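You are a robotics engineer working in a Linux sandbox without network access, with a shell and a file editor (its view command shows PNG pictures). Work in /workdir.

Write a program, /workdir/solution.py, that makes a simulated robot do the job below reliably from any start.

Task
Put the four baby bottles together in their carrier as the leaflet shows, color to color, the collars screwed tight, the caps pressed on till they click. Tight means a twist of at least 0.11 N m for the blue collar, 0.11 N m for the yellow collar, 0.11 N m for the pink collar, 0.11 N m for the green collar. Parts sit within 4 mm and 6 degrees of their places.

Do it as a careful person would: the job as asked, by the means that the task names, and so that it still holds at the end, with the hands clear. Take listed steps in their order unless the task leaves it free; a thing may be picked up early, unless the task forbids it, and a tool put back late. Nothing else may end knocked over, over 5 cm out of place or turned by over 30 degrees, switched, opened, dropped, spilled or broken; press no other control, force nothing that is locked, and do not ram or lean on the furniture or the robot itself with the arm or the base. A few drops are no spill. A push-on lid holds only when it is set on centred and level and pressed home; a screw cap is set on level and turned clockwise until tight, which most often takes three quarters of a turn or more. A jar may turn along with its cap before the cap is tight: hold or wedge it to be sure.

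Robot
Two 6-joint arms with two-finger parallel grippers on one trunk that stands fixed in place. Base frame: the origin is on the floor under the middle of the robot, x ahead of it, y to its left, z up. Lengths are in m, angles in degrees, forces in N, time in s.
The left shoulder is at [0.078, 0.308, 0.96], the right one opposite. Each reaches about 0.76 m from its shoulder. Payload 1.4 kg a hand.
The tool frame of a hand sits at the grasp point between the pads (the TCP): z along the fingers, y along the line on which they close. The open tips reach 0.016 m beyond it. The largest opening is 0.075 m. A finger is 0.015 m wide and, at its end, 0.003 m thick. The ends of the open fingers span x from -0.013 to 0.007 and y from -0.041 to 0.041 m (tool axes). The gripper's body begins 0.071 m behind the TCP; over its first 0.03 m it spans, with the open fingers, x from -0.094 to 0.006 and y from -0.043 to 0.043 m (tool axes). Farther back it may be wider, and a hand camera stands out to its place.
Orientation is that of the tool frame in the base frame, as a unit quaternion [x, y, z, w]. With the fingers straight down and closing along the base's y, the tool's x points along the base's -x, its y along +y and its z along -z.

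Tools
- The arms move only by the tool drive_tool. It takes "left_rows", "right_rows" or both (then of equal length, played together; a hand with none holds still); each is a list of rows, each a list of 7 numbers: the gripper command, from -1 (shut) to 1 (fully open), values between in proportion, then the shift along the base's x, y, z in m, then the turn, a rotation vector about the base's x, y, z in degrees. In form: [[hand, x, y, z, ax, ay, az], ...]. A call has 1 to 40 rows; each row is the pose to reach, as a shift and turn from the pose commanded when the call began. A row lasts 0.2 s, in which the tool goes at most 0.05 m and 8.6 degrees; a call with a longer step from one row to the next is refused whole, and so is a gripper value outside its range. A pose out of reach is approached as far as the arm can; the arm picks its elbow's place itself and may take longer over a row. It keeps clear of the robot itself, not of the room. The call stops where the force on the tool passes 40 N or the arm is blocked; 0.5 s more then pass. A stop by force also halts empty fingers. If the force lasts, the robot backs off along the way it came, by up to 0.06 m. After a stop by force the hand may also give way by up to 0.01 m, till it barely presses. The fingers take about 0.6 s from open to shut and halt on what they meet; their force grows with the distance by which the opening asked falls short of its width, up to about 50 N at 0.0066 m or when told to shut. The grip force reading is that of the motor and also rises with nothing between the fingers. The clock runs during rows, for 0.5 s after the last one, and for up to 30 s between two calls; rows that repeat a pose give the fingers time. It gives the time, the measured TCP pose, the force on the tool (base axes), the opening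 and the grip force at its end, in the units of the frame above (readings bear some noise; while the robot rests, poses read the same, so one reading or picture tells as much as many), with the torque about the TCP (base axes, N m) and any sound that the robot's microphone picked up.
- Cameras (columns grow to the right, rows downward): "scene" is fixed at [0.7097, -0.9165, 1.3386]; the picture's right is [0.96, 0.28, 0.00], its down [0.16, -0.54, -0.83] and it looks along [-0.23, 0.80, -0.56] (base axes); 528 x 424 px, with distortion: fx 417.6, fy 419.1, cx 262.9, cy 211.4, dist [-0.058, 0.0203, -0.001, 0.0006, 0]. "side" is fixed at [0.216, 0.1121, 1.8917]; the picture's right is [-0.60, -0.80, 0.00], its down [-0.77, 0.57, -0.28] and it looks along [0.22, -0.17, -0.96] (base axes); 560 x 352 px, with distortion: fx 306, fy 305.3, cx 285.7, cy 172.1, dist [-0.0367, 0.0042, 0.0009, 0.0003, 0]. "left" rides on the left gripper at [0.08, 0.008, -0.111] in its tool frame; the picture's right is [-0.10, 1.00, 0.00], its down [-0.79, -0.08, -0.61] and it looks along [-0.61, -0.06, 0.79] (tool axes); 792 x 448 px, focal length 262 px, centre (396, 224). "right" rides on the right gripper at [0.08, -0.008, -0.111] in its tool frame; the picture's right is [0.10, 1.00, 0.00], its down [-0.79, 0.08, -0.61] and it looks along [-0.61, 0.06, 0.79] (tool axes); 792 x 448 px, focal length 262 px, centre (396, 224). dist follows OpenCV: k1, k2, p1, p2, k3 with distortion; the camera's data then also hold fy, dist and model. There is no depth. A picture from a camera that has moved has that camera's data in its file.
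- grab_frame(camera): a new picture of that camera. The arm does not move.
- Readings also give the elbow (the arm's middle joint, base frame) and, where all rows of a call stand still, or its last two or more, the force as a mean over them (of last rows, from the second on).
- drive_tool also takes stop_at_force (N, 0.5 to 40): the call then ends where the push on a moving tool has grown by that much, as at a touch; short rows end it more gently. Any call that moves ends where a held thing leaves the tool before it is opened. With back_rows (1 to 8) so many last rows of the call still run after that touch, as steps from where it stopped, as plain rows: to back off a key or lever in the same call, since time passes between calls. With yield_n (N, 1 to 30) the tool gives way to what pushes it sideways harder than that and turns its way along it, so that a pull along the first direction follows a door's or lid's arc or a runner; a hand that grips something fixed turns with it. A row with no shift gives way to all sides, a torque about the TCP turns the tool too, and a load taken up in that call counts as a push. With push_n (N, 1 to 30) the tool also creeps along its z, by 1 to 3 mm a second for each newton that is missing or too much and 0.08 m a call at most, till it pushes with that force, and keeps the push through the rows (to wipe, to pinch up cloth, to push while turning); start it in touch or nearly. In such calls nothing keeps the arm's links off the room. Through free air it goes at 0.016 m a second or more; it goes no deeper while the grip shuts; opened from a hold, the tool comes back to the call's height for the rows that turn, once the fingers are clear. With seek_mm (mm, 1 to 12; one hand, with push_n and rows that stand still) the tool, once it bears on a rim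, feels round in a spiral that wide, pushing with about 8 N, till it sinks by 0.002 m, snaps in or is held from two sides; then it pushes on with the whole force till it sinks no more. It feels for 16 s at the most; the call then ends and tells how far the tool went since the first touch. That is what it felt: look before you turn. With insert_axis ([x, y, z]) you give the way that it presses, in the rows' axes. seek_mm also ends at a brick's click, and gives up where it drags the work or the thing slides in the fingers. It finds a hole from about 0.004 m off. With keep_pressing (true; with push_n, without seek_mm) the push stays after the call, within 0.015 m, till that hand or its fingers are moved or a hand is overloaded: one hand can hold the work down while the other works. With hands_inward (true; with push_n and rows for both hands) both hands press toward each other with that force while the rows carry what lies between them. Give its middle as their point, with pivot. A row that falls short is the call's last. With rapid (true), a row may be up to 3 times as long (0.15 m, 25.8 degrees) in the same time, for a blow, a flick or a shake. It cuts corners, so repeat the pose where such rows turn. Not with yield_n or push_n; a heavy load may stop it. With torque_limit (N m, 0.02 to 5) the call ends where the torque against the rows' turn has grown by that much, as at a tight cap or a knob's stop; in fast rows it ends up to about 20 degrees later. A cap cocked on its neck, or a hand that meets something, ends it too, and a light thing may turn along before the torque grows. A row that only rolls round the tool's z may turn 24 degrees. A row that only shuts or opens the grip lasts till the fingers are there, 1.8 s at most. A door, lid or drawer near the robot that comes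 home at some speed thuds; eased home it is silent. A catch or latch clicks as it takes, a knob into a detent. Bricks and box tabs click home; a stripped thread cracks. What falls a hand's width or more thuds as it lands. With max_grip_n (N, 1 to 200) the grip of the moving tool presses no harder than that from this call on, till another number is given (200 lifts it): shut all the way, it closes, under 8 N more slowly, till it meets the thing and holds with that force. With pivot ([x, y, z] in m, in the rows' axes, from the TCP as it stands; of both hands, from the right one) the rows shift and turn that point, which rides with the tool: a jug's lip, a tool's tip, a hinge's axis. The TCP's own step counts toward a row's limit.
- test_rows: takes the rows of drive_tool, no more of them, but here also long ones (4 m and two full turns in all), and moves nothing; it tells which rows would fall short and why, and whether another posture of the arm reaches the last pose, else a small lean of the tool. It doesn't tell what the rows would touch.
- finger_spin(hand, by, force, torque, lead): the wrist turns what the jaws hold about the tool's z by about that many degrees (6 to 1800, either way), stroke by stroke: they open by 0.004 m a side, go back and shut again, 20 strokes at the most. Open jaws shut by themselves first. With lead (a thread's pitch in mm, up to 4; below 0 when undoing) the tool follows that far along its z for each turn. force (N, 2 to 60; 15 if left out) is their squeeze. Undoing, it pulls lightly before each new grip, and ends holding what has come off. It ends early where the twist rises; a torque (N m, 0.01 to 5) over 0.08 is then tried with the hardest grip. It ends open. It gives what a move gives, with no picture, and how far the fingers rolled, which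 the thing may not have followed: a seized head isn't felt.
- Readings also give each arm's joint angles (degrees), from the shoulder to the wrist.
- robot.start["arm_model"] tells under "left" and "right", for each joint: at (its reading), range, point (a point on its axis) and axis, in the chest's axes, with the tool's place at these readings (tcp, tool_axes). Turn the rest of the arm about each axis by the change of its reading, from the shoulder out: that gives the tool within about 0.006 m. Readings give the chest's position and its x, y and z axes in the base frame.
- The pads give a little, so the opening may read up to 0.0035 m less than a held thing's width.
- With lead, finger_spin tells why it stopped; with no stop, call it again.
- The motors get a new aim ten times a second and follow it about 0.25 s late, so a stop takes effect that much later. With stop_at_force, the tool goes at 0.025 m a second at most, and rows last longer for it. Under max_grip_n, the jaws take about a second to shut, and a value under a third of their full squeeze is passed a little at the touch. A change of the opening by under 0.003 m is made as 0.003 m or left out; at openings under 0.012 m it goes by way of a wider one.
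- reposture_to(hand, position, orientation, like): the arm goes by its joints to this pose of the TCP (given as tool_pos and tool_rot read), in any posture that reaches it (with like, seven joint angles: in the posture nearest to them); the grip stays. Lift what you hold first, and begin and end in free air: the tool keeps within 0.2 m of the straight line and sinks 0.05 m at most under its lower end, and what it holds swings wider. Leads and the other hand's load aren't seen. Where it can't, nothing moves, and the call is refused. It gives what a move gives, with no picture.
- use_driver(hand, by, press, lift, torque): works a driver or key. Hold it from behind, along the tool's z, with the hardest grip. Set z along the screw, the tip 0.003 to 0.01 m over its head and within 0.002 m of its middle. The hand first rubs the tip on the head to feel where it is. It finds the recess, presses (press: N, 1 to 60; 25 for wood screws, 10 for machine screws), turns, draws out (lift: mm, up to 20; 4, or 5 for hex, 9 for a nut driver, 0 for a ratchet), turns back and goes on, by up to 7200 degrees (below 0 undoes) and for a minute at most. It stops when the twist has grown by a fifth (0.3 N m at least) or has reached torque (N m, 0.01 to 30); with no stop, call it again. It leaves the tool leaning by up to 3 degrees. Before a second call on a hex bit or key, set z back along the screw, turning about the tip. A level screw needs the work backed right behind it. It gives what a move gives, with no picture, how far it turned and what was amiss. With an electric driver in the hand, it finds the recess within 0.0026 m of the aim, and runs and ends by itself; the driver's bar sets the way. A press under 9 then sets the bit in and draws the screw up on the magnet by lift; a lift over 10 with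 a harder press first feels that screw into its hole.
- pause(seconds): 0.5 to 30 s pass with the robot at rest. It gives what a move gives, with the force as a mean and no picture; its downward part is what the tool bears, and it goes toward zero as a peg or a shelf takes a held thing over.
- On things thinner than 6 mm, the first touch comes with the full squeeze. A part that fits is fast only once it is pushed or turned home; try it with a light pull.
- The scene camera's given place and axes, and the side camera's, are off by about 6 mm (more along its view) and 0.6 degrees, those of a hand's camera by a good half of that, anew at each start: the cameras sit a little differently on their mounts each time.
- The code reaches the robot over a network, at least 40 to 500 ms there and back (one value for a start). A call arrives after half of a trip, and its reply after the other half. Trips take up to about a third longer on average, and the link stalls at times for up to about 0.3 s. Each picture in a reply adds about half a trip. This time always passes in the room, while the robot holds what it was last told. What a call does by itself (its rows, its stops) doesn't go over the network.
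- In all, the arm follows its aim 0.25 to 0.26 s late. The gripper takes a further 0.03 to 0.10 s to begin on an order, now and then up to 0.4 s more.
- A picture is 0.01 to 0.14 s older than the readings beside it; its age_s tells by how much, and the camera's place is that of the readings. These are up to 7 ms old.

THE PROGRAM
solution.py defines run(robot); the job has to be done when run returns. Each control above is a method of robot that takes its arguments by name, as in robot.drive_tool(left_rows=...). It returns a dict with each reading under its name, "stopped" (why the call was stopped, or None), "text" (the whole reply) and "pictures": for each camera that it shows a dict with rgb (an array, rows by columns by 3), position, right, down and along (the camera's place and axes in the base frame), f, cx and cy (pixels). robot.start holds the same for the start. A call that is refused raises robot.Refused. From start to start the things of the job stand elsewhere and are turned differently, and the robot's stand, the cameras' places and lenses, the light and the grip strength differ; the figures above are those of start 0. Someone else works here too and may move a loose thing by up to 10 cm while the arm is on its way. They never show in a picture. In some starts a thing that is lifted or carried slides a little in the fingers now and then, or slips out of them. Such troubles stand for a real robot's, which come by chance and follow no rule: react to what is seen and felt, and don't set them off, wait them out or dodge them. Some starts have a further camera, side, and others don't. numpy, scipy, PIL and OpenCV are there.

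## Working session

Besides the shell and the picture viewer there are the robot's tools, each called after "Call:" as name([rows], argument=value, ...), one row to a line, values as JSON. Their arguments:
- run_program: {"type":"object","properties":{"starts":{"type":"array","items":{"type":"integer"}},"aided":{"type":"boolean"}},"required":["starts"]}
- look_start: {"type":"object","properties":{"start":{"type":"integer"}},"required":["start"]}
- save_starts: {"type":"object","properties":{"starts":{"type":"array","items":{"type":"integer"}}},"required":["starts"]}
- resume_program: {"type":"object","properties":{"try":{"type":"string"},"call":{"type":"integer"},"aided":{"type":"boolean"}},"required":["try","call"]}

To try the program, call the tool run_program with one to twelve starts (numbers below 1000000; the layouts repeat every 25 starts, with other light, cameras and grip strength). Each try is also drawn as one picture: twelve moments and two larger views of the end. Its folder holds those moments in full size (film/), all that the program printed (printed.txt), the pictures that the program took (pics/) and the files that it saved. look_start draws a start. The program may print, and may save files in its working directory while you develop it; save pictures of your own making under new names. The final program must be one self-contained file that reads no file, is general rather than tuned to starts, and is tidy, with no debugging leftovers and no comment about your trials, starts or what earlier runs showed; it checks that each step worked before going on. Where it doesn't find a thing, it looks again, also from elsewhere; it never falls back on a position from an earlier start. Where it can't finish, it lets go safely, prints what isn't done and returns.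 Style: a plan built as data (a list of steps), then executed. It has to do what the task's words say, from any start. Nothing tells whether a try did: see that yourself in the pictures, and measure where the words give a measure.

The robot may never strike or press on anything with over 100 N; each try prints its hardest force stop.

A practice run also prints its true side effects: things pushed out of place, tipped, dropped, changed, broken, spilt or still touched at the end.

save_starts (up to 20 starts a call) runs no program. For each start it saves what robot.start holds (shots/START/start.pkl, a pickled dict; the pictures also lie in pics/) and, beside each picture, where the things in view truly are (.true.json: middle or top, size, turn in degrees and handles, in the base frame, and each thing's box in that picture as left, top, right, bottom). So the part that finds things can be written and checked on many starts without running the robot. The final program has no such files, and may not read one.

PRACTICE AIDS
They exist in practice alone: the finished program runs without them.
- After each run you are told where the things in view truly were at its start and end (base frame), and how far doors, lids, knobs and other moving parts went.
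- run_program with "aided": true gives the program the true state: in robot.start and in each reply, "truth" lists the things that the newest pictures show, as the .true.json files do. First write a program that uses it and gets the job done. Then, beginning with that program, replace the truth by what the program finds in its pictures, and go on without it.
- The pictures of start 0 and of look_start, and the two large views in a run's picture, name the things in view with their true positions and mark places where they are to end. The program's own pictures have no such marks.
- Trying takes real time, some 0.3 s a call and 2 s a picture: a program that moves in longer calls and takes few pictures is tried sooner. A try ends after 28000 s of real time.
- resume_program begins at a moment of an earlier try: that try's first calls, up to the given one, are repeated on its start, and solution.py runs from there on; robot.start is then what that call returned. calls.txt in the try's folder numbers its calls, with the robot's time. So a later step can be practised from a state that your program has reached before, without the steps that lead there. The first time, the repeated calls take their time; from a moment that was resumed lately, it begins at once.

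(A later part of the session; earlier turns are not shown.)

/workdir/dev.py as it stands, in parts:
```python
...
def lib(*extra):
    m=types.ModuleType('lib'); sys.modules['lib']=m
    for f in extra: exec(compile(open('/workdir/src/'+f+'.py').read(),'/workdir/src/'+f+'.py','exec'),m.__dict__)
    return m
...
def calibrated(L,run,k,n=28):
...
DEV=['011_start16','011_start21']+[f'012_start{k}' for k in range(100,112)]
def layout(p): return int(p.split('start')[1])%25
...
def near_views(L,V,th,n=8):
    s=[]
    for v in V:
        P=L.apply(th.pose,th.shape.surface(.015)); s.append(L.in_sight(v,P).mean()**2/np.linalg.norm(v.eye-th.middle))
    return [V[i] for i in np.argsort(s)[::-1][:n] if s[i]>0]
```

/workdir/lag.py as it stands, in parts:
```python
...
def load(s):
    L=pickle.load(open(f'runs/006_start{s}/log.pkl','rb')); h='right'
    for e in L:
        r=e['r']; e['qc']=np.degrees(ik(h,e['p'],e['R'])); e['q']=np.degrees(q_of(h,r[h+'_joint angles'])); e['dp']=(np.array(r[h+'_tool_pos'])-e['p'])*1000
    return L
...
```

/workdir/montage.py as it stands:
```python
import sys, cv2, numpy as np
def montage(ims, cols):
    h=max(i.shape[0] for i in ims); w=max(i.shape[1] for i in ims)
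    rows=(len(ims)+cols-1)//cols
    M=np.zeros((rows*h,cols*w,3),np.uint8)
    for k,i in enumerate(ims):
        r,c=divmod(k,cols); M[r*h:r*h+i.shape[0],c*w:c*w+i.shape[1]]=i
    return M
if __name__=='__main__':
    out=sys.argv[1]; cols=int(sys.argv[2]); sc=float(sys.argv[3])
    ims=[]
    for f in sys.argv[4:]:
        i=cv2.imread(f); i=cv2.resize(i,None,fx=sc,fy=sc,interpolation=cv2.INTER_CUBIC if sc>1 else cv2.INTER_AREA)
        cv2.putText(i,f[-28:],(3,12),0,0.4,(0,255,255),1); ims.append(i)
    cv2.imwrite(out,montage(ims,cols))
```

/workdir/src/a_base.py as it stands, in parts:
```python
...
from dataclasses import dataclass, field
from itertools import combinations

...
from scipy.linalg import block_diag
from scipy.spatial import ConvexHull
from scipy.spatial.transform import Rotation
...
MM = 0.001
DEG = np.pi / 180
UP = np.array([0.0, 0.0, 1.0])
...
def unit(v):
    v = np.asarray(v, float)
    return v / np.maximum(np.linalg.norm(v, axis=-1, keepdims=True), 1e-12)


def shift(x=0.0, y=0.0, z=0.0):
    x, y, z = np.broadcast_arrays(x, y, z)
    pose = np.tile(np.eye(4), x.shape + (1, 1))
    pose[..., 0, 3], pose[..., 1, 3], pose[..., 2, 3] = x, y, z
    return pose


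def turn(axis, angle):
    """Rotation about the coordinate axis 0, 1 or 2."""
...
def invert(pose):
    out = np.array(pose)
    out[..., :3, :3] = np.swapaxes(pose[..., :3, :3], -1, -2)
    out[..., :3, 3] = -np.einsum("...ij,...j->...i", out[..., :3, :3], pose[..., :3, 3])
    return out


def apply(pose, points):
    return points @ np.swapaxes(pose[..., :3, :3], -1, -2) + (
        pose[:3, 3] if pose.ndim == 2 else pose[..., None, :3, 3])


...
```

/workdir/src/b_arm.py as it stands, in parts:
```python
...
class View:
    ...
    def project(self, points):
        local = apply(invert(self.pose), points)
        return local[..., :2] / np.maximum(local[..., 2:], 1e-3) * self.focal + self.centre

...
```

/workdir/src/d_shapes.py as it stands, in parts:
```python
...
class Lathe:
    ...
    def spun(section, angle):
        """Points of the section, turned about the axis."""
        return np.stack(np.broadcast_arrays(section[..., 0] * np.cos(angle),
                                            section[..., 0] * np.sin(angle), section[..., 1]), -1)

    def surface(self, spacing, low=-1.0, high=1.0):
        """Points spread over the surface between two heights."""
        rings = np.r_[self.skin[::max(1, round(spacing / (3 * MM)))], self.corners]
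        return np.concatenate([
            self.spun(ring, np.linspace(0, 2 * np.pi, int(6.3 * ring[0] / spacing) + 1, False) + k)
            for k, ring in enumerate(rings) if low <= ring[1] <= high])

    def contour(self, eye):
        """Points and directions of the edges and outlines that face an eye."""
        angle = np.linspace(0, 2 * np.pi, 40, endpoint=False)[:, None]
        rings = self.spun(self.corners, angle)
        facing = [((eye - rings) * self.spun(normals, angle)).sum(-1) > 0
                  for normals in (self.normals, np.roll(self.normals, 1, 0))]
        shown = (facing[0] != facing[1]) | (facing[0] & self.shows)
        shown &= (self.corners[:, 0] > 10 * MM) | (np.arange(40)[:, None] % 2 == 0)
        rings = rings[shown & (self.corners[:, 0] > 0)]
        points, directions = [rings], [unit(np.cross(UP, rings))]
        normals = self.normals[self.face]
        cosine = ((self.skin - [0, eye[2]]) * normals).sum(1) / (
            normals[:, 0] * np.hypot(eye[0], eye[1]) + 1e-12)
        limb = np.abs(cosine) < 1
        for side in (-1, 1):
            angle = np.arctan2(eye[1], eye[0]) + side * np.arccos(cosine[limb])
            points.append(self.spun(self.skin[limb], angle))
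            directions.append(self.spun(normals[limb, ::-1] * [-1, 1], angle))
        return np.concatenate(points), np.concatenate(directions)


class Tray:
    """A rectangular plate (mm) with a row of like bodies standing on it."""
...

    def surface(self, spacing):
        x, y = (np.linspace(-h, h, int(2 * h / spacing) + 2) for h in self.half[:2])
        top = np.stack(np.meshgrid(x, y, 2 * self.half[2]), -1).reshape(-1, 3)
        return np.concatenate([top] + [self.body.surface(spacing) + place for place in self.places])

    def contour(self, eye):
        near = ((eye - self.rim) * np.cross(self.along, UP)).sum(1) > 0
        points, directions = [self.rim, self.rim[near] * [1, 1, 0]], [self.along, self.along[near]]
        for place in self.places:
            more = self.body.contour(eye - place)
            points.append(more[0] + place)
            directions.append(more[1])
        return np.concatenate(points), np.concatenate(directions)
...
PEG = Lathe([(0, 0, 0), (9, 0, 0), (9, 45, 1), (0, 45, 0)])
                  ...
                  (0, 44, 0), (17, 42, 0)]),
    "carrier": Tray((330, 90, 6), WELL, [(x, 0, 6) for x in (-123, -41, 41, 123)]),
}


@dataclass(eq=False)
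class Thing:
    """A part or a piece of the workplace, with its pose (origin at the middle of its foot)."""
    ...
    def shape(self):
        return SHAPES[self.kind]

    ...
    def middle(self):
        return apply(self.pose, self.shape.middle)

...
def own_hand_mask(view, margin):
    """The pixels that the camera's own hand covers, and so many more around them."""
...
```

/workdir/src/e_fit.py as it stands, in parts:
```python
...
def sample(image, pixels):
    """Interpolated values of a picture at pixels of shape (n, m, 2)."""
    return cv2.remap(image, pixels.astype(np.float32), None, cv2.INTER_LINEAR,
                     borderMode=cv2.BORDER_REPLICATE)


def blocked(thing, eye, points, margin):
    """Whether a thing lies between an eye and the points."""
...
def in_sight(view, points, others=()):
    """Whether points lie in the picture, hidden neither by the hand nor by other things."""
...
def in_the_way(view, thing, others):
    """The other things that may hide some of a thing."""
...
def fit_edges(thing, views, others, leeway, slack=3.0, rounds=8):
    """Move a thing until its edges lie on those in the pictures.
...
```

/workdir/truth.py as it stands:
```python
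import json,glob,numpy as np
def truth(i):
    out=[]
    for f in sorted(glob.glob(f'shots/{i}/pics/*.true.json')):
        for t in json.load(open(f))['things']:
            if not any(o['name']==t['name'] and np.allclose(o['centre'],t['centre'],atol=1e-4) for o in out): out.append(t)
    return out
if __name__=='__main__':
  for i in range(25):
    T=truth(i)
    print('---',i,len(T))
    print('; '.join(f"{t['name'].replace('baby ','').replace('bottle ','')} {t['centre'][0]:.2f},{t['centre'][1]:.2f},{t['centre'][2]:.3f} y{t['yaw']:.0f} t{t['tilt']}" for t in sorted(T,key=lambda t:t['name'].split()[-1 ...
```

```bash
cd /workdir && cat > t16.py <<'EOF'
from dev import *
import cv2
O=pickle.load(open('/workdir/tmp/colours.pkl','rb'))
ref={}
for p in DEV:
  for h in(0,1):
    c=np.concatenate([o[3] for o in O if o[0]==p and o[1]//14==h and o[2]=='plane']).astype(float)
    f=np.log(c+4); ch=np.c_[f[:,0]-f[:,1],f[:,2]-f[:,1]]
    m=np.array([-.08,-.14])
    for r in(.15,.1,.06,.05,.05): k=np.linalg.norm(ch-m,axis=1)<r; m=np.median(ch[k],0)
    ref[p,h]=np.median(f[k],0); print(p,h,np.exp(ref[p,h])-4,k.mean().round(2),end=' | ')
im=np.full((760,1560,3),30,np.uint8); rs=np.random.default_rng(0)
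names=sorted({o[2] for o in O}); print()
pal=dict(plane=(90,120,90),around=(40,110,190),nipple=(255,0,255),carrier=(255,255,255),bottle=(200,200,200),boss=(200,200,200),teal=(200,200,0))
cc=dict(blue=(255,120,0),yellow=(0,230,255),pink=(180,100,255),green=(0,200,0))
for n in ['plane','around']+[n for n in names if n not in('plane','around')]:
    f=np.concatenate([np.log(o[3]+4.)-ref[o[0],o[1]//14] for o in O if o[2]==n]); g=np.c_[f[:,0]-f[:,1],f[:,2]-f[:,1],f.mean(1)]
    print(f'{n:15s}',len(g),np.percentile(g,[10,50,90],axis=0).T.ravel())
    col=pal.get(n) or cc[n.split()[1]]
    for u,v,w in g[rs.integers(len(g),size=2500 if n in pal else 700)]:
        cv2.circle(im,(int(380+u*350),int(300-v*300)),1,col,-1); cv2.circle(im,(int(1260+v*400),int(380-w*300)),1,col,-1) if n in pal else 0
cv2.imwrite('tmp/a.png',im)
EOF
python t16.py
```

```text
011_start16 0 [ 97. 105.  91.] 0.67 | 011_start16 1 [ 98. 107.  95.] 0.51 | 011_start21 0 [89.  98.  85.5] 0.63 | 011_start21 1 [83. 91. 78.] 0.43 | 012_start100 0 [145. 166. 151.] 0.55 | 012_start100 1 [152. 169. 151.] 0.47 | 012_start101 0 [117. 139. 134.] 0.65 | 012_start101 1 [130. 144. 129.] 0.52 | 012_start102 0 [84. 97. 92.] 0.64 | 012_start102 1 [ 90. 102.  93.] 0.44 | 012_start103 0 [106. 117. 100.] 0.53 | 012_start103 1 [104. 118. 103.] 0.37 | 012_start104 0 [80. 91. 81.] 0.63 | 012_start104 1 [85. 97. 88.] 0.54 | 012_start105 0 [103. 108.  91.] 0.62 | 012_start105 1 [93. 97. 79.] 0.34 | 012_start106 0 [172. 193. 174.] 0.58 | 012_start106 1 [206. 230. 210.] 0.35 | 012_start107 0 [108. 122. 112.] 0.7 | 012_start107 1 [ 96. 108.  98.] 0.56 | 012_start108 0 [ 88. 103.  91.] 0.66 | 012_start108 1 [78.  92.  88.5] 0.43 | 012_start109 0 [121. 134. 113.] 0.64 | 012_start109 1 [115. 135. 119.] 0.41 | 012_start110 0 [ 96. 107.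  95.] 0.62 | 012_start110 1 [109. 119. 105.] 0.41 | 012_start111 0 [ 96. 110. 100.] 0.71 | 012_start111 1 [132. 162. 153.] 0.57 | 
plane           115016 [-0.01  0.02  0.34 -0.3  -0.01  0.02 -0.45 -0.    0.2 ]
around          5281 [-0.    0.31  0.35 -0.33 -0.26  0.   -0.27  0.    0.16]
band blue       561 [-0.49 -0.35 -0.23  0.33  0.4   0.5  -0.98 -0.65 -0.45]
band green      1552 [-0.4  -0.33 -0.25 -0.7  -0.64 -0.55 -0.9  -0.68 -0.48]
band pink       716 [ 0.67  0.74  0.79  0.15  0.21  0.29 -0.6  -0.38 -0.16]
band yellow     1695 [ 0.32  0.36  0.4  -1.58 -1.34 -1.02 -0.64 -0.43 -0.17]
boss            1430 [0.1  0.12 0.14 0.02 0.04 0.07 0.18 0.49 0.7 ]
bottle          29183 [ 0.07  0.11  0.15 -0.03  0.03  0.1  -0.09  0.18  0.53]
cap blue        9588 [-0.45 -0.35 -0.22  0.37  0.45  0.51 -0.69 -0.11  0.11]
carrier         825 [0.11 0.12 0.14 0.02 0.04 0.07 0.17 0.43 0.56]
collar blue     10498 [-0.41 -0.28 -0.02  0.26  0.43  0.5  -0.84 -0.19  0.09]
collar yellow   5992 [ 0.27  0.32  0.42 -1.64 -0.84 -0.52 -1.02 -0.16  0.19]
nipple          26996 [ 0.19  0.23  0.28 -0.3  -0.22 -0.15 -0.34  0.03  0.36]
stripe blue     887 [-0.35 -0.22 -0.09  0.27  0.36  0.44 -0.89 -0.59 -0.37]
stripe green    1100 [-0.37 -0.28 -0.17 -0.56 -0.45 -0.32 -0.93 -0.63 -0.38]
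stripe pink     890 [ 0.52  0.63  0.7   0.15  0.21  0.28 -0.57 -0.34 -0.1 ]
stripe yellow   820 [ 0.28  0.32  0.35 -1.09 -0.78 -0.5  -0.68 -0.43 -0.19]
teal            115 [-0.52 -0.4  -0.2  -0.05  0.05  0.17 -0.67 -0.45 -0.17]
```

View /workdir/tmp/a.png

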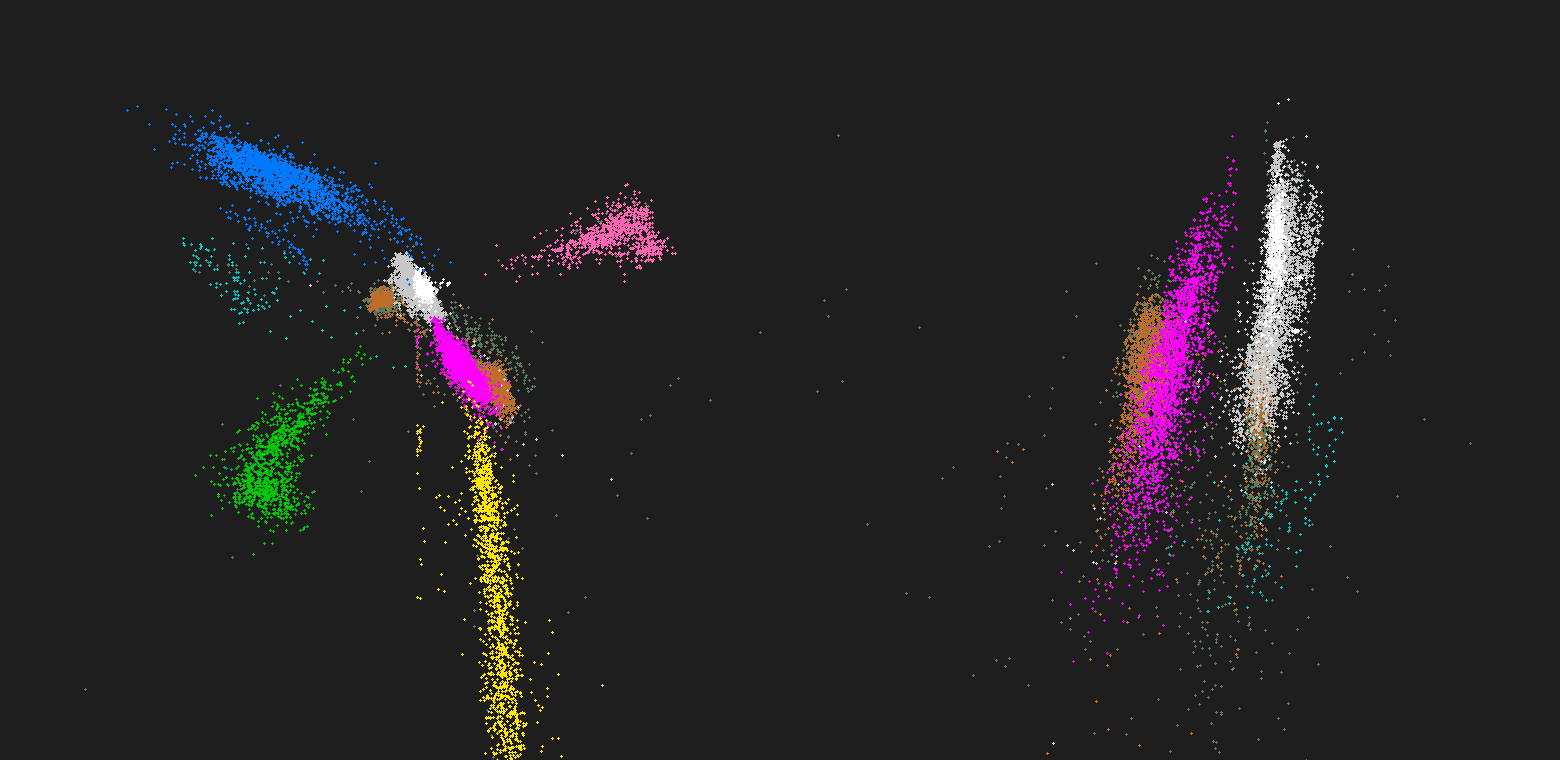

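```bash
cd /workdir && cat > src/f_search.py <<'EOF'


# ---------------------------------------------------------------- colours

COLOURS = ("blue", "yellow", "pink", "green")
# From and to of log(red / green), log(blue / green) and log brightness, all against the table; scatter.
PALETTE = {
    "table": ((-0.01, -0.02, -0.9), (0.01, 0.02, 0.35), 0.03),
    "white": ((0.13, -0.02, -0.5), (0.07, 0.10, 0.8), 0.028),
    "wood": ((0.31, -0.25, -0.9), (0.38, -0.38, 0.35), 0.024),
    "beige": ((0.19, -0.15, -0.6), (0.28, -0.30, 0.5), 0.022),
    "teal": ((-0.2, 0.03, -0.9), (-0.6, 0.12, 0.4), 0.06),
    "blue": ((-0.1, 0.28, -1.1), (-0.55, 0.55, 0.3), 0.06),
    "yellow": ((0.29, -0.5, -1.2), (0.42, -1.8, 0.4), 0.05),
    "pink": ((0.42, 0.12, -0.9), (0.85, 0.26, 0.4), 0.06),
    "green": ((-0.17, -0.28, -1.2), (-0.45, -0.75, 0.2), 0.07),
}
PAINTS = list(PALETTE)
OTHER, UNSEEN = len(PAINTS), len(PAINTS) + 1
LOG_LEVELS = np.log(np.arange(256, dtype=np.float32) + 4)


def colour_cells(rgb):
    """Index of each colour in a table over hue and brightness."""
    red, green, blue = np.moveaxis(LOG_LEVELS[rgb], -1, 0)
    return (np.clip((red - green + 1.2) * 40, 0, 99).astype(int),
            np.clip((blue - green + 2.4) * 40, 0, 139).astype(int),
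            np.clip((np.maximum(np.maximum(red, green), blue) - 2.5) * 8, 0, 24).astype(int))


def learn_palette(views, table_height):
    """A camera's table from colour to paint, balanced on the colour in which it shows the tabletop."""
    grid = np.stack(np.meshgrid(np.arange(0.22, 0.7, 0.02), np.arange(-0.5, 0.8, 0.02), table_height), -1)
    grid, seen = grid.reshape(-1, 3), []
    for view in views:
        near = in_sight(view, grid) & (np.linalg.norm(grid - view.eye, axis=1) < 0.55)
        seen.append(LOG_LEVELS[sample(view.rgb, view.project(grid)[None])[0, near]])
    seen = np.concatenate(seen)
    hues, hue = seen[:, ::2] - seen[:, 1:2], np.array([-0.1, -0.12])
    for width in (0.2, 0.12, 0.08, 0.05, 0.05):
        table = np.linalg.norm(hues - hue, axis=1) < width
        hue = np.median(hues[table], 0)
    random, likely = np.random.default_rng(0), []
    for low, high, scatter in PALETTE.values():
        share = random.random((60000, 2))[:, [0, 0, 1]]
        red, blue, bright = (low + share * np.subtract(high, low) + random.normal(
            0, [scatter, scatter, 0.15], share.shape)).T
        levels = np.c_[red, 0 * red, blue] + (bright - (red + blue) / 3)[:, None] + np.median(seen[table], 0)
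        rgb = np.clip(np.exp(levels) - 4 + random.normal(0, 0.8, levels.shape), 0, 255).astype(np.uint8)
        counts = np.zeros((100, 140, 25), np.float32)
        np.add.at(counts, colour_cells(rgb), 1)
        likely.append(gaussian_filter(counts, (0.7, 0.7, 0.3)))
    return np.argmax(likely + [np.full_like(likely[0], 0.08)], 0).astype(np.uint8)


def paints_in(view):
    """The paint that each pixel shows."""
    if "paints" not in view.cache:
        paints = view.arm.palette[colour_cells(cv2.GaussianBlur(view.rgb, (0, 0), 0.7))]
        paints[own_hand_mask(view, 3) > 0] = UNSEEN
        view.cache["paints"] = paints
    return view.cache["paints"]


def painted_skin(thing, spacing):
    """Surface points (the thing's axes), their normals and their paints."""
    points, normals = thing.shape.surface(spacing)
    height, own = points[:, 2], PAINTS.index(thing.colour)
    paints = np.full(len(points), own)
    if thing.kind == "bottle":
        paints[(height < 67.6 * MM) | (height > 86.2 * MM)] = PAINTS.index("white")
    elif thing.kind == "tube":
        paints[height > 96 * MM] = PAINTS.index("white")
    elif thing.kind == "carrier":
        well = np.abs(points[:, :1] - thing.shape.places[:, 0]).argmin(1)
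        outward = ((points - thing.shape.places[well]) * normals)[:, :2].sum(1) > 0.02
        stripe = outward & (height > 23 * MM) & (height < 33 * MM)
        paints[stripe] = np.array([PAINTS.index(colour) for colour in COLOURS])[well[stripe]]
    return points, normals, paints


def paint_match(thing, views, others):
    """How well the pictures show a thing's paints where they should (0 to 1), and on how many points."""
    points, normals, paints = painted_skin(thing, thing.shape.reach / 12)
    points, normals = apply(thing.pose, points), normals @ thing.pose[:3, :3].T
    hits, counts = np.zeros(UNSEEN), np.zeros(UNSEEN)
    for view in views:
        seen = (unit(view.eye - points) * normals).sum(1) > 0.3
        seen[seen] = in_sight(view, points[seen], in_the_way(view, thing, others))
        seen[seen] = ~blocked(thing, view.eye, points[seen], -0.3 * MM)
        columns, rows = np.round(view.project(points[seen])).astype(int).T
        hits += np.bincount(paints[seen], paints_in(view)[rows, columns] == paints[seen], UNSEEN)
        counts += np.bincount(paints[seen], minlength=UNSEEN)
    weights = np.minimum(counts, 8)
    return (hits / np.maximum(counts, 1)) @ weights / max(weights.sum(), 1), int(counts.sum())


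# ---------------------------------------------------------------- searching

# How each kind may rest: its tilt from upright and in how many headings to try that.
RESTS = {"bottle": ((0, 1), (90, 48), (180, 1)), "tube": ((0, 1), (80, 48), (88, 48)),
         "nipple": ((0, 1), (24, 8), (108, 16)), "collar": ((0, 1), (18, 8), (90, 12), (180, 1)),
         "cap": ((0, 1), (15, 8), (92, 16), (180, 1)), "carrier": ((0, 120),),
         "rack": ((0, 90),), "board": ((0, 45),)}


class Votes:
    """For each paint, the share of the views that show it at each cell of a box."""

    CELL = 4 * MM

    def __init__(self, views, low, high):
        self.low = np.asarray(low, float)
        self.size = nx, ny, nz = np.ceil((high - self.low) / self.CELL).astype(int)
        counts = np.zeros((UNSEEN, nz, ny, nx), np.uint8)
        floor = self.low + self.CELL * np.stack(np.meshgrid(np.arange(nx), np.arange(ny), 0), -1)[:, :, 0]
        for view in views:
            camera = np.array([[view.focal, 0, view.centre[0]], [0, view.focal, view.centre[1]], [0, 0, 1]])
            camera = camera @ invert(view.pose)[:3] @ shift(*self.low) * ([self.CELL] * 3 + [1])
            nearness = np.clip(0.3 / np.linalg.norm(floor - view.eye, axis=2), 0, 1) ** 2
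            weight = (nearness * (255 // len(views))).astype(np.uint8)
            weight *= (floor - view.eye) @ view.pose[:3, 2] > 0.05
            for level in range(nz):
                plane = np.c_[camera[:, :2], camera[:, 3] + level * camera[:, 2]]
                paints = cv2.warpPerspective(paints_in(view), plane, (nx, ny), borderValue=UNSEEN,
                                             flags=cv2.INTER_NEAREST | cv2.WARP_INVERSE_MAP)
                counts[:, level] += (paints == np.arange(UNSEEN, dtype=np.uint8)[:, None, None]) * weight
        self.seen = counts.sum(0, dtype=np.uint8)
        scale = 100 / (self.seen + np.float32(1 + 0.15 * (255 // len(views))))
        self.share = np.array([count * scale for count in counts[:OTHER]], np.uint8)

    def matches(self, thing, levels, count):
        """The poses at which a thing's paints fit the votes best, resting on one of the lowest levels."""
        points, normals, paints = painted_skin(thing, thing.shape.reach / 5)
        random, picked = np.random.default_rng(0), []
        for paint in np.unique(paints):
            picked += list(random.choice(np.flatnonzero(paints == paint), 48 // len(set(paints)) + 6))
        pad = int(thing.shape.reach / self.CELL) + 5
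        share = {paint: np.pad(self.share[paint], ((0, 2 * pad), (pad, pad), (pad, pad))) for paint in set(paints)}
        nx, ny, nz = self.size
        best, poses = np.full((levels, ny, nx), -9999, np.int16), []
        which = np.zeros(best.shape, np.uint8)
        for tilt, headings in RESTS[thing.kind]:
            for heading in np.arange(headings) * (np.pi if thing.kind == "board" else 2 * np.pi) / headings:
                pose = turn(2, heading) @ turn(1, tilt * DEG) @ shift(*-thing.shape.middle)
                pose[2, 3] -= apply(pose, points)[:, 2].min() * (thing.kind in PARTS) or pose[2, 3]
                score = np.zeros(best.shape, np.int16)
                for lift, add in ((-1 * MM, np.add), (8 * MM, np.subtract)):
                    cells = np.round(apply(pose, (points + lift * normals)[picked]) / self.CELL).astype(int)
                    for (x, y, z), paint in zip(cells + [pad, pad, 0], paints[picked]):
                        z = max(z, 0)
                        add(score, share[paint][z:z + levels, y:y + ny, x:x + nx], out=score)
                which[score > best] = len(poses)
                best = np.maximum(best, score)
                poses.append(pose)
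        found = []
        for _ in range(count):
            z, y, x = np.unravel_index(best.argmax(), best.shape)
            found.append((shift(*(self.low + self.CELL * np.array([x, y, z]))) @ poses[which[z, y, x]],
                          best[z, y, x] / len(picked)))
            best[:, max(y - 4, 0):y + 5, max(x - 4, 0):x + 5] = -9999
        return found
EOF
python - <<'EOF'
s=open('/workdir/src/d_shapes.py').read()
a=s.index('    def surface(self, spacing, low'); b=s.index('    def contour(self, eye):')
s=s[:a]+'''    @cache
    def surface(self, spacing):
        """Points spread over the surface, and their normals."""
        points, normals = [], []
        for k in range(0, len(self.skin), max(1, round(spacing / (3 * MM)))):
            angles = np.linspace(0, 2 * np.pi, int(6.3 * self.skin[k, 0] / spacing) + 2, endpoint=False) + k
            points.append(self.spun(self.skin[k], angles))
            normals.append(self.spun(self.normals[self.face[k]], angles))
        return np.concatenate(points), np.concatenate(normals)

'''+s[b:]
a=s.index('    def surface(self, spacing):\n        x, y'); b=s.index('    def contour(self, eye):\n        near')
s=s[:a]+'''    @cache
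    def surface(self, spacing):
        x, y = (np.linspace(-h, h, int(2 * h / spacing) + 2) for h in self.half[:2] - 2 * MM)
        top = np.stack(np.meshgrid(x, y, 2 * self.half[2]), -1).reshape(-1, 3)
        points, normals = [top, self.rim], [np.tile(UP, (len(top), 1)), np.cross(self.along, UP)]
        for place in self.places:
            more = self.body.surface(min(spacing, 7 * MM))
            points.append(more[0] + place)
            normals.append(more[1])
        return np.concatenate(points), np.concatenate(normals)

'''+s[b:]
s=s.replace('''for x in (-123, -41, 41, 123)]),
}''','''for x in (-123, -41, 41, 123)]),
    "rack": Tray((318, 240, 9), PEG, [(x, -74, 9) for x in (-114, -38, 38, 114)]),
    "board": Tray((310, 220, 9)),
}
PARTS = ("bottle", "tube", "nipple", "collar", "cap")''')
open('/workdir/src/d_shapes.py','w').write(s)
s=open('/workdir/src/a_base.py').read()
s=s.replace('from itertools','from functools import cache\nfrom itertools').replace('from scipy.spatial import ConvexHull','from scipy.ndimage import gaussian_filter\nfrom scipy.spatial import ConvexHull')
open('/workdir/src/a_base.py','w').write(s)
s=open('/workdir/dev.py').read().replace('surface(.015))','surface(.015)[0])'); open('/workdir/dev.py','w').write(s)
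EOF
cat > t17.py <<'EOF'
from dev import *
L=lib('a_base','b_arm','debug','c_calib','d_shapes','e_fit','f_search'); from lib import *
from montage import montage
PAL=np.array([(90,110,90),(255,255,255),(30,90,160),(255,0,255),(200,200,0),(255,90,0),(0,230,255),(170,120,255),(0,190,0),(0,0,0),(50,50,50)],np.uint8)
ims=[]
for p in ['012_start106','012_start102','012_start105','012_start111']:
    A,V,X=calibrated(L,p,layout(p)); V=V[:28]; t=time.time()
    for a in A: a.palette=learn_palette([v for v in V if v.arm is a],.74)
    t1=time.time(); W=Votes(V,(.1,-.7,.74),np.array([.86,.86,.876])); print(t1-t,time.time()-t1)
    for v in (V[0],V[14]): ims.append(cv2.resize(PAL[paints_in(v)][::-1,::-1],None,fx=.66,fy=.66,interpolation=cv2.INTER_NEAREST))
    sh=W.share.astype(float); sh[3]=sh[3].max(0); sh[4:]=sh[4:].max(1,keepdims=True)
    im=np.einsum('cyx,ck->xyk',sh[:,2],PAL[:9]/100).clip(0,255).astype(np.uint8)[::-1,::-1]; ims.append(cv2.resize(im,None,fx=1.34,fy=1.34))
cv2.imwrite('tmp/a.png',montage(ims,3))
EOF
OMP_NUM_THREADS=1 python t17.py
```

```text
0.31812620162963867 0.6678314208984375
0.3227860927581787 0.6783034801483154
0.3049948215484619 0.5870180130004883
0.29259443283081055 0.559377908706665
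```

View /workdir/tmp/a.png

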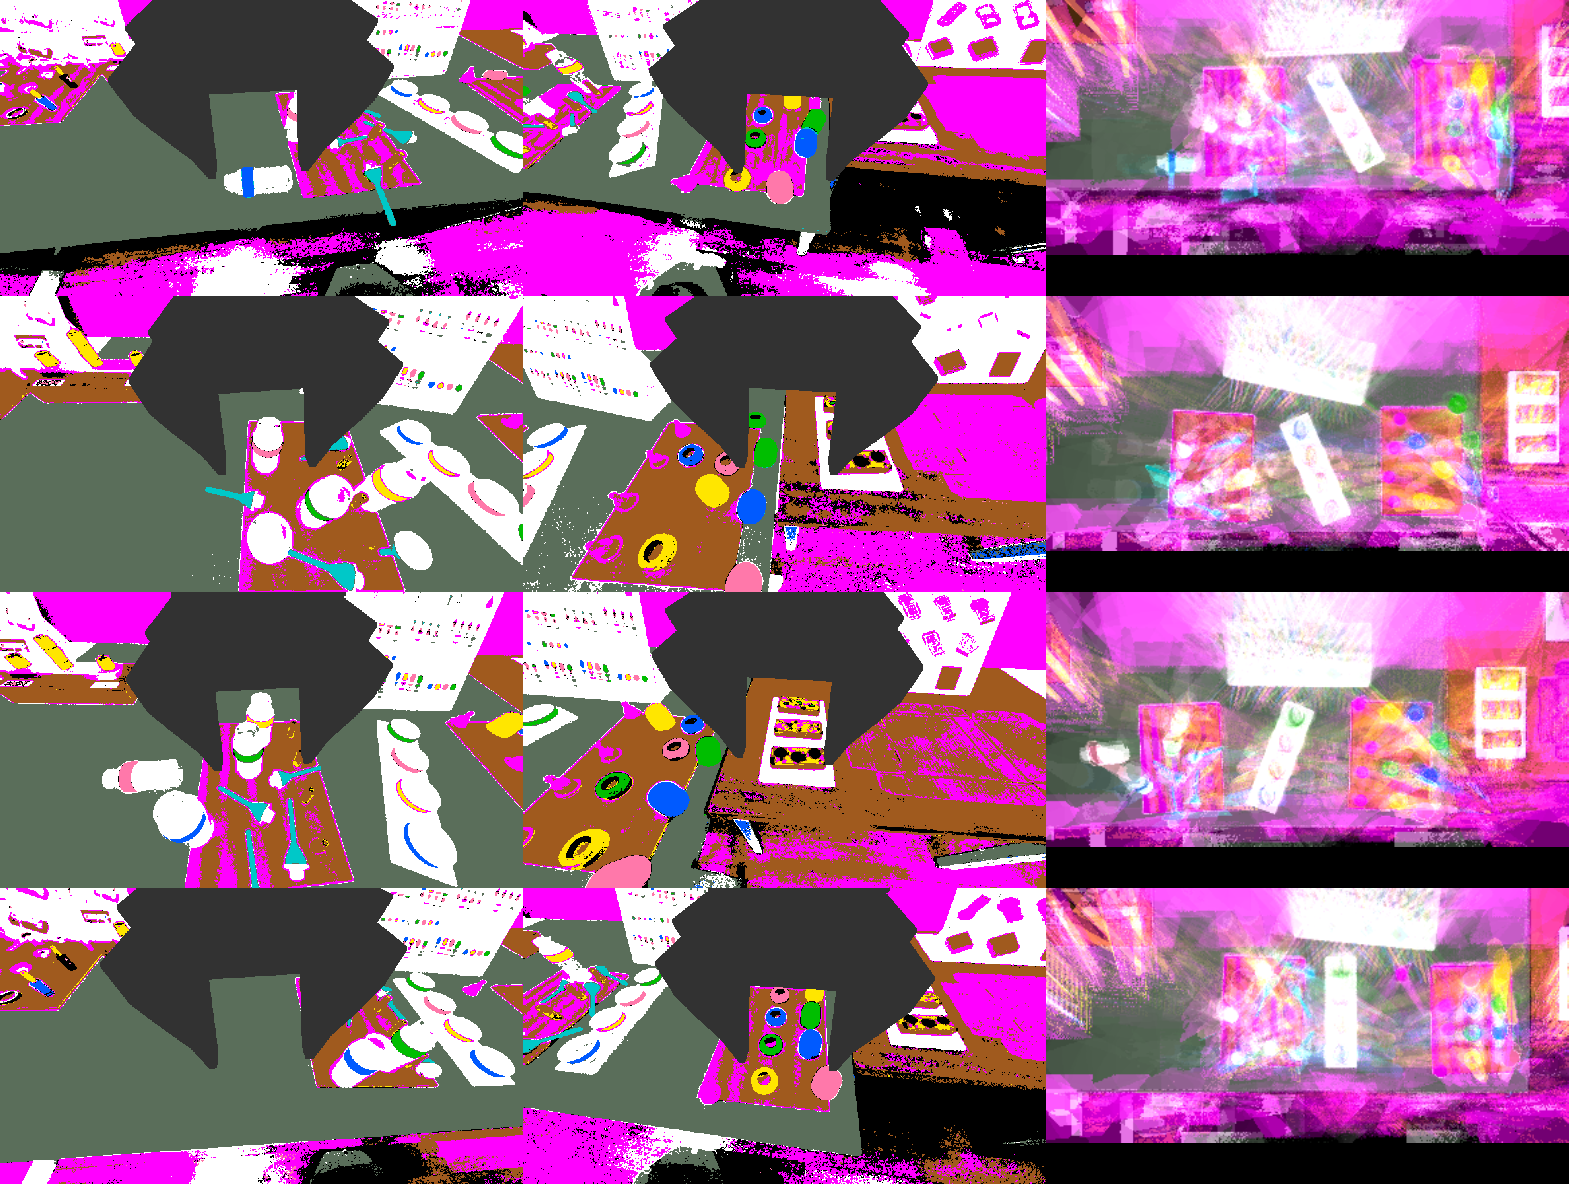

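```bash
cd /workdir && cat > t18.py <<'EOF'
from dev import *
L=lib('a_base','b_arm','debug','c_calib','d_shapes','e_fit','f_search'); from lib import *
from montage import montage
from truth import truth
def best_views(V,th,n=8):
    P=apply(th.pose,th.shape.surface(th.shape.reach/2)[0]); V=sorted(V,key=lambda v:np.linalg.norm(v.eye-th.middle))[:16]
    s=[in_sight(v,P).mean()**2/np.linalg.norm(v.eye-th.middle) for v in V]
    return [V[i] for i in np.argsort(s)[::-1][:n] if s[i]>0]
for p in sys.argv[1:]:
    p=DEV[int(p)]
    A,V,X=calibrated(L,p,layout(p)); V=V[:28]; T=truth(layout(p))
    for a in A: a.palette=learn_palette([v for v in V if v.arm is a],.74)
    W=Votes(V,(.14,-.66,.74),np.array([.86,.86,.876])); print('==',p)
    for kind,col,n in [('carrier','white',2),('rack','wood',2),('board','wood',2)]+[(k,c,3) for k in('bottle','cap','collar') for c in COLOURS[:2]]+[('tube','teal',8),('nipple','beige',12)]:
        t=time.time(); C=W.matches(Thing(kind,col),3 if kind in PARTS else 1,n); t1=time.time(); s=''
        for pose,sc in C:
            th=Thing(kind,col,pose); vs=best_views(V,th); f=fit_edges(th,vs,[],[5*MM]*3+[8*DEG]*3,4,9); th.pose=f.pose; m,c=paint_match(th,vs,[])
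            d=min([np.linalg.norm(th.middle-x['centre']) for x in T if kind in x['name'].split()[-1]] or [9])
            s+=f' [{sc:.0f} {f.support:.2f} {m:.2f} t{th.tilt/DEG:.0f} '+(f'OK{d*1e3:.1f}]' if d<.02 else '%.2f,%.2f]'%tuple(th.middle[:2]))
        print(f'{col} {kind} {t1-t:.1f}+{time.time()-t1:.1f}s',s)
EOF
OMP_NUM_THREADS=1 python t18.py 8 4
```

```text
== 012_start106
white carrier 0.2+0.6s  [20 0.38 0.85 t1 OK15.2] [18 0.11 0.09 t3 0.35,-0.39]
wood rack 0.1+0.4s  [20 0.42 0.24 t0 0.57,0.27] [19 0.61 0.37 t0 0.49,0.26]
wood board 0.0+0.2s  [21 0.13 0.39 t2 0.70,-0.55] [21 0.29 0.40 t1 0.51,-0.37]
blue bottle 0.1+0.2s  [25 0.59 0.92 t90 OK3.0] [22 0.22 0.33 t176 0.37,0.50] [20 0.14 0.46 t89 0.47,-0.46]
yellow bottle 0.1+0.2s  [24 0.44 0.85 t0 OK2.4] [23 0.13 0.30 t85 0.35,-0.35] [23 0.10 0.26 t90 0.38,-0.34]
blue cap 0.1+0.2s  [25 0.82 0.95 t0 OK2.1] [19 0.15 0.35 t91 0.55,-0.37] [15 0.44 0.35 t89 0.36,0.47]
yellow cap 0.1+0.1s  [33 0.31 0.70 t14 0.37,-0.36] [27 0.77 0.98 t2 0.62,-0.43] [15 0.09 0.13 t14 0.40,-0.37]
blue collar 0.1+0.2s  [38 0.66 0.79 t2 OK1.8] [37 0.60 0.78 t91 0.36,0.48] [34 0.21 0.87 t98 0.47,-0.48]
yellow collar 0.1+0.2s  [41 0.38 0.93 t24 OK2.2] [27 0.25 0.95 t103 0.62,-0.43] [19 0.24 0.91 t86 0.61,-0.43]
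teal tube 0.2+0.4s  [36 0.62 0.75 t86 OK2.4] [35 0.67 0.81 t73 OK1.8] [33 0.61 0.72 t81 OK2.4] [27 0.22 0.43 t80 OK19.8] [26 0.13 0.46 t89 0.55,-0.62] [26 0.25 0.48 t88 0.45,0.16] [25 0.13 0.39 t80 0.51,-0.60] [24 0.41 0.58 t80 OK1.7]
beige nipple 0.1+0.5s  [42 0.60 0.93 t15 OK1.2] [38 0.23 0.92 t102 0.36,-0.25] [33 0.31 0.70 t10 OK8.1] [32 0.08 0.56 t103 0.46,-0.65] [32 0.24 0.71 t122 0.37,-0.48] [31 0.40 0.95 t17 OK4.1] [31 0.22 0.76 t114 0.43,0.22] [30 0.19 0.76 t114 0.42,-0.47] [30 0.14 0.77 t108 0.64,0.29] [30 0.15 0.81 t96 0.39,-0.46] [30 0.12 0.70 t112 0.47,0.27] [29 0.05 0.98 t107 0.18,-0.65]
== 012_start102
white carrier 0.2+0.5s  [19 0.57 0.94 t0 OK14.3] [18 0.13 0.17 t3 0.36,-0.29]
wood rack 0.1+0.3s  [18 0.12 0.40 t1 0.34,0.37] [18 0.18 0.43 t0 0.43,-0.47]
wood board 0.0+0.1s  [42 0.41 0.74 t0 0.37,-0.25] [36 0.33 0.83 t3 0.71,-0.55]
blue bottle 0.1+0.2s  [25 0.70 0.95 t0 OK2.3] [23 0.14 0.17 t88 0.43,-0.24] [19 0.24 0.50 t94 0.32,-0.39]
yellow bottle 0.1+0.2s  [35 0.66 0.87 t0 OK2.2] [24 0.27 0.30 t91 0.57,-0.62] [23 0.20 0.22 t90 0.41,-0.61]
blue cap 0.1+0.1s  [27 0.82 0.99 t15 OK1.9] [23 0.22 0.38 t179 0.42,-0.25] [13 0.20 0.30 t3 0.41,-0.23]
yellow cap 0.1+0.1s  [29 0.32 0.65 t16 0.24,-0.27] [25 0.83 1.00 t0 0.34,-0.33] [24 0.30 0.23 t16 0.41,-0.60]
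blue collar 0.1+0.2s  [42 0.74 0.82 t1 OK1.5] [30 0.18 0.90 t90 0.30,-0.39] [27 0.21 0.92 t96 0.32,-0.40]
yellow collar 0.1+0.2s  [43 0.67 0.90 t0 OK1.4] [30 0.21 0.97 t92 0.35,-0.32] [26 0.34 0.25 t19 0.58,-0.63]
teal tube 0.3+0.4s  [38 0.70 0.90 t77 OK1.5] [36 0.71 0.82 t82 OK1.1] [34 0.66 0.73 t83 OK1.6] [30 0.38 0.65 t1 OK4.0] [28 0.20 0.36 t79 0.35,-0.54] [26 0.28 0.49 t97 0.40,-0.63] [26 0.25 0.42 t83 0.58,-0.63] [26 0.19 0.47 t88 0.36,0.47]
beige nipple 0.1+0.4s  [45 0.32 0.80 t98 OK16.8] [44 0.55 0.85 t13 OK2.4] [43 0.29 0.67 t102 OK16.8] [42 0.66 0.69 t14 OK3.1] [35 0.38 0.34 t110 0.51,-0.56] [34 0.24 0.63 t105 OK16.4] [34 0.00 0.00 t24 0.14,-0.18] [33 0.30 0.64 t104 0.32,-0.15] [32 0.30 0.84 t111 OK19.0] [32 0.11 0.63 t105 0.26,-0.65] [31 0.21 0.82 t106 0.15,-0.14] [30 0.00 0.00 t24 0.16,0.18]
```

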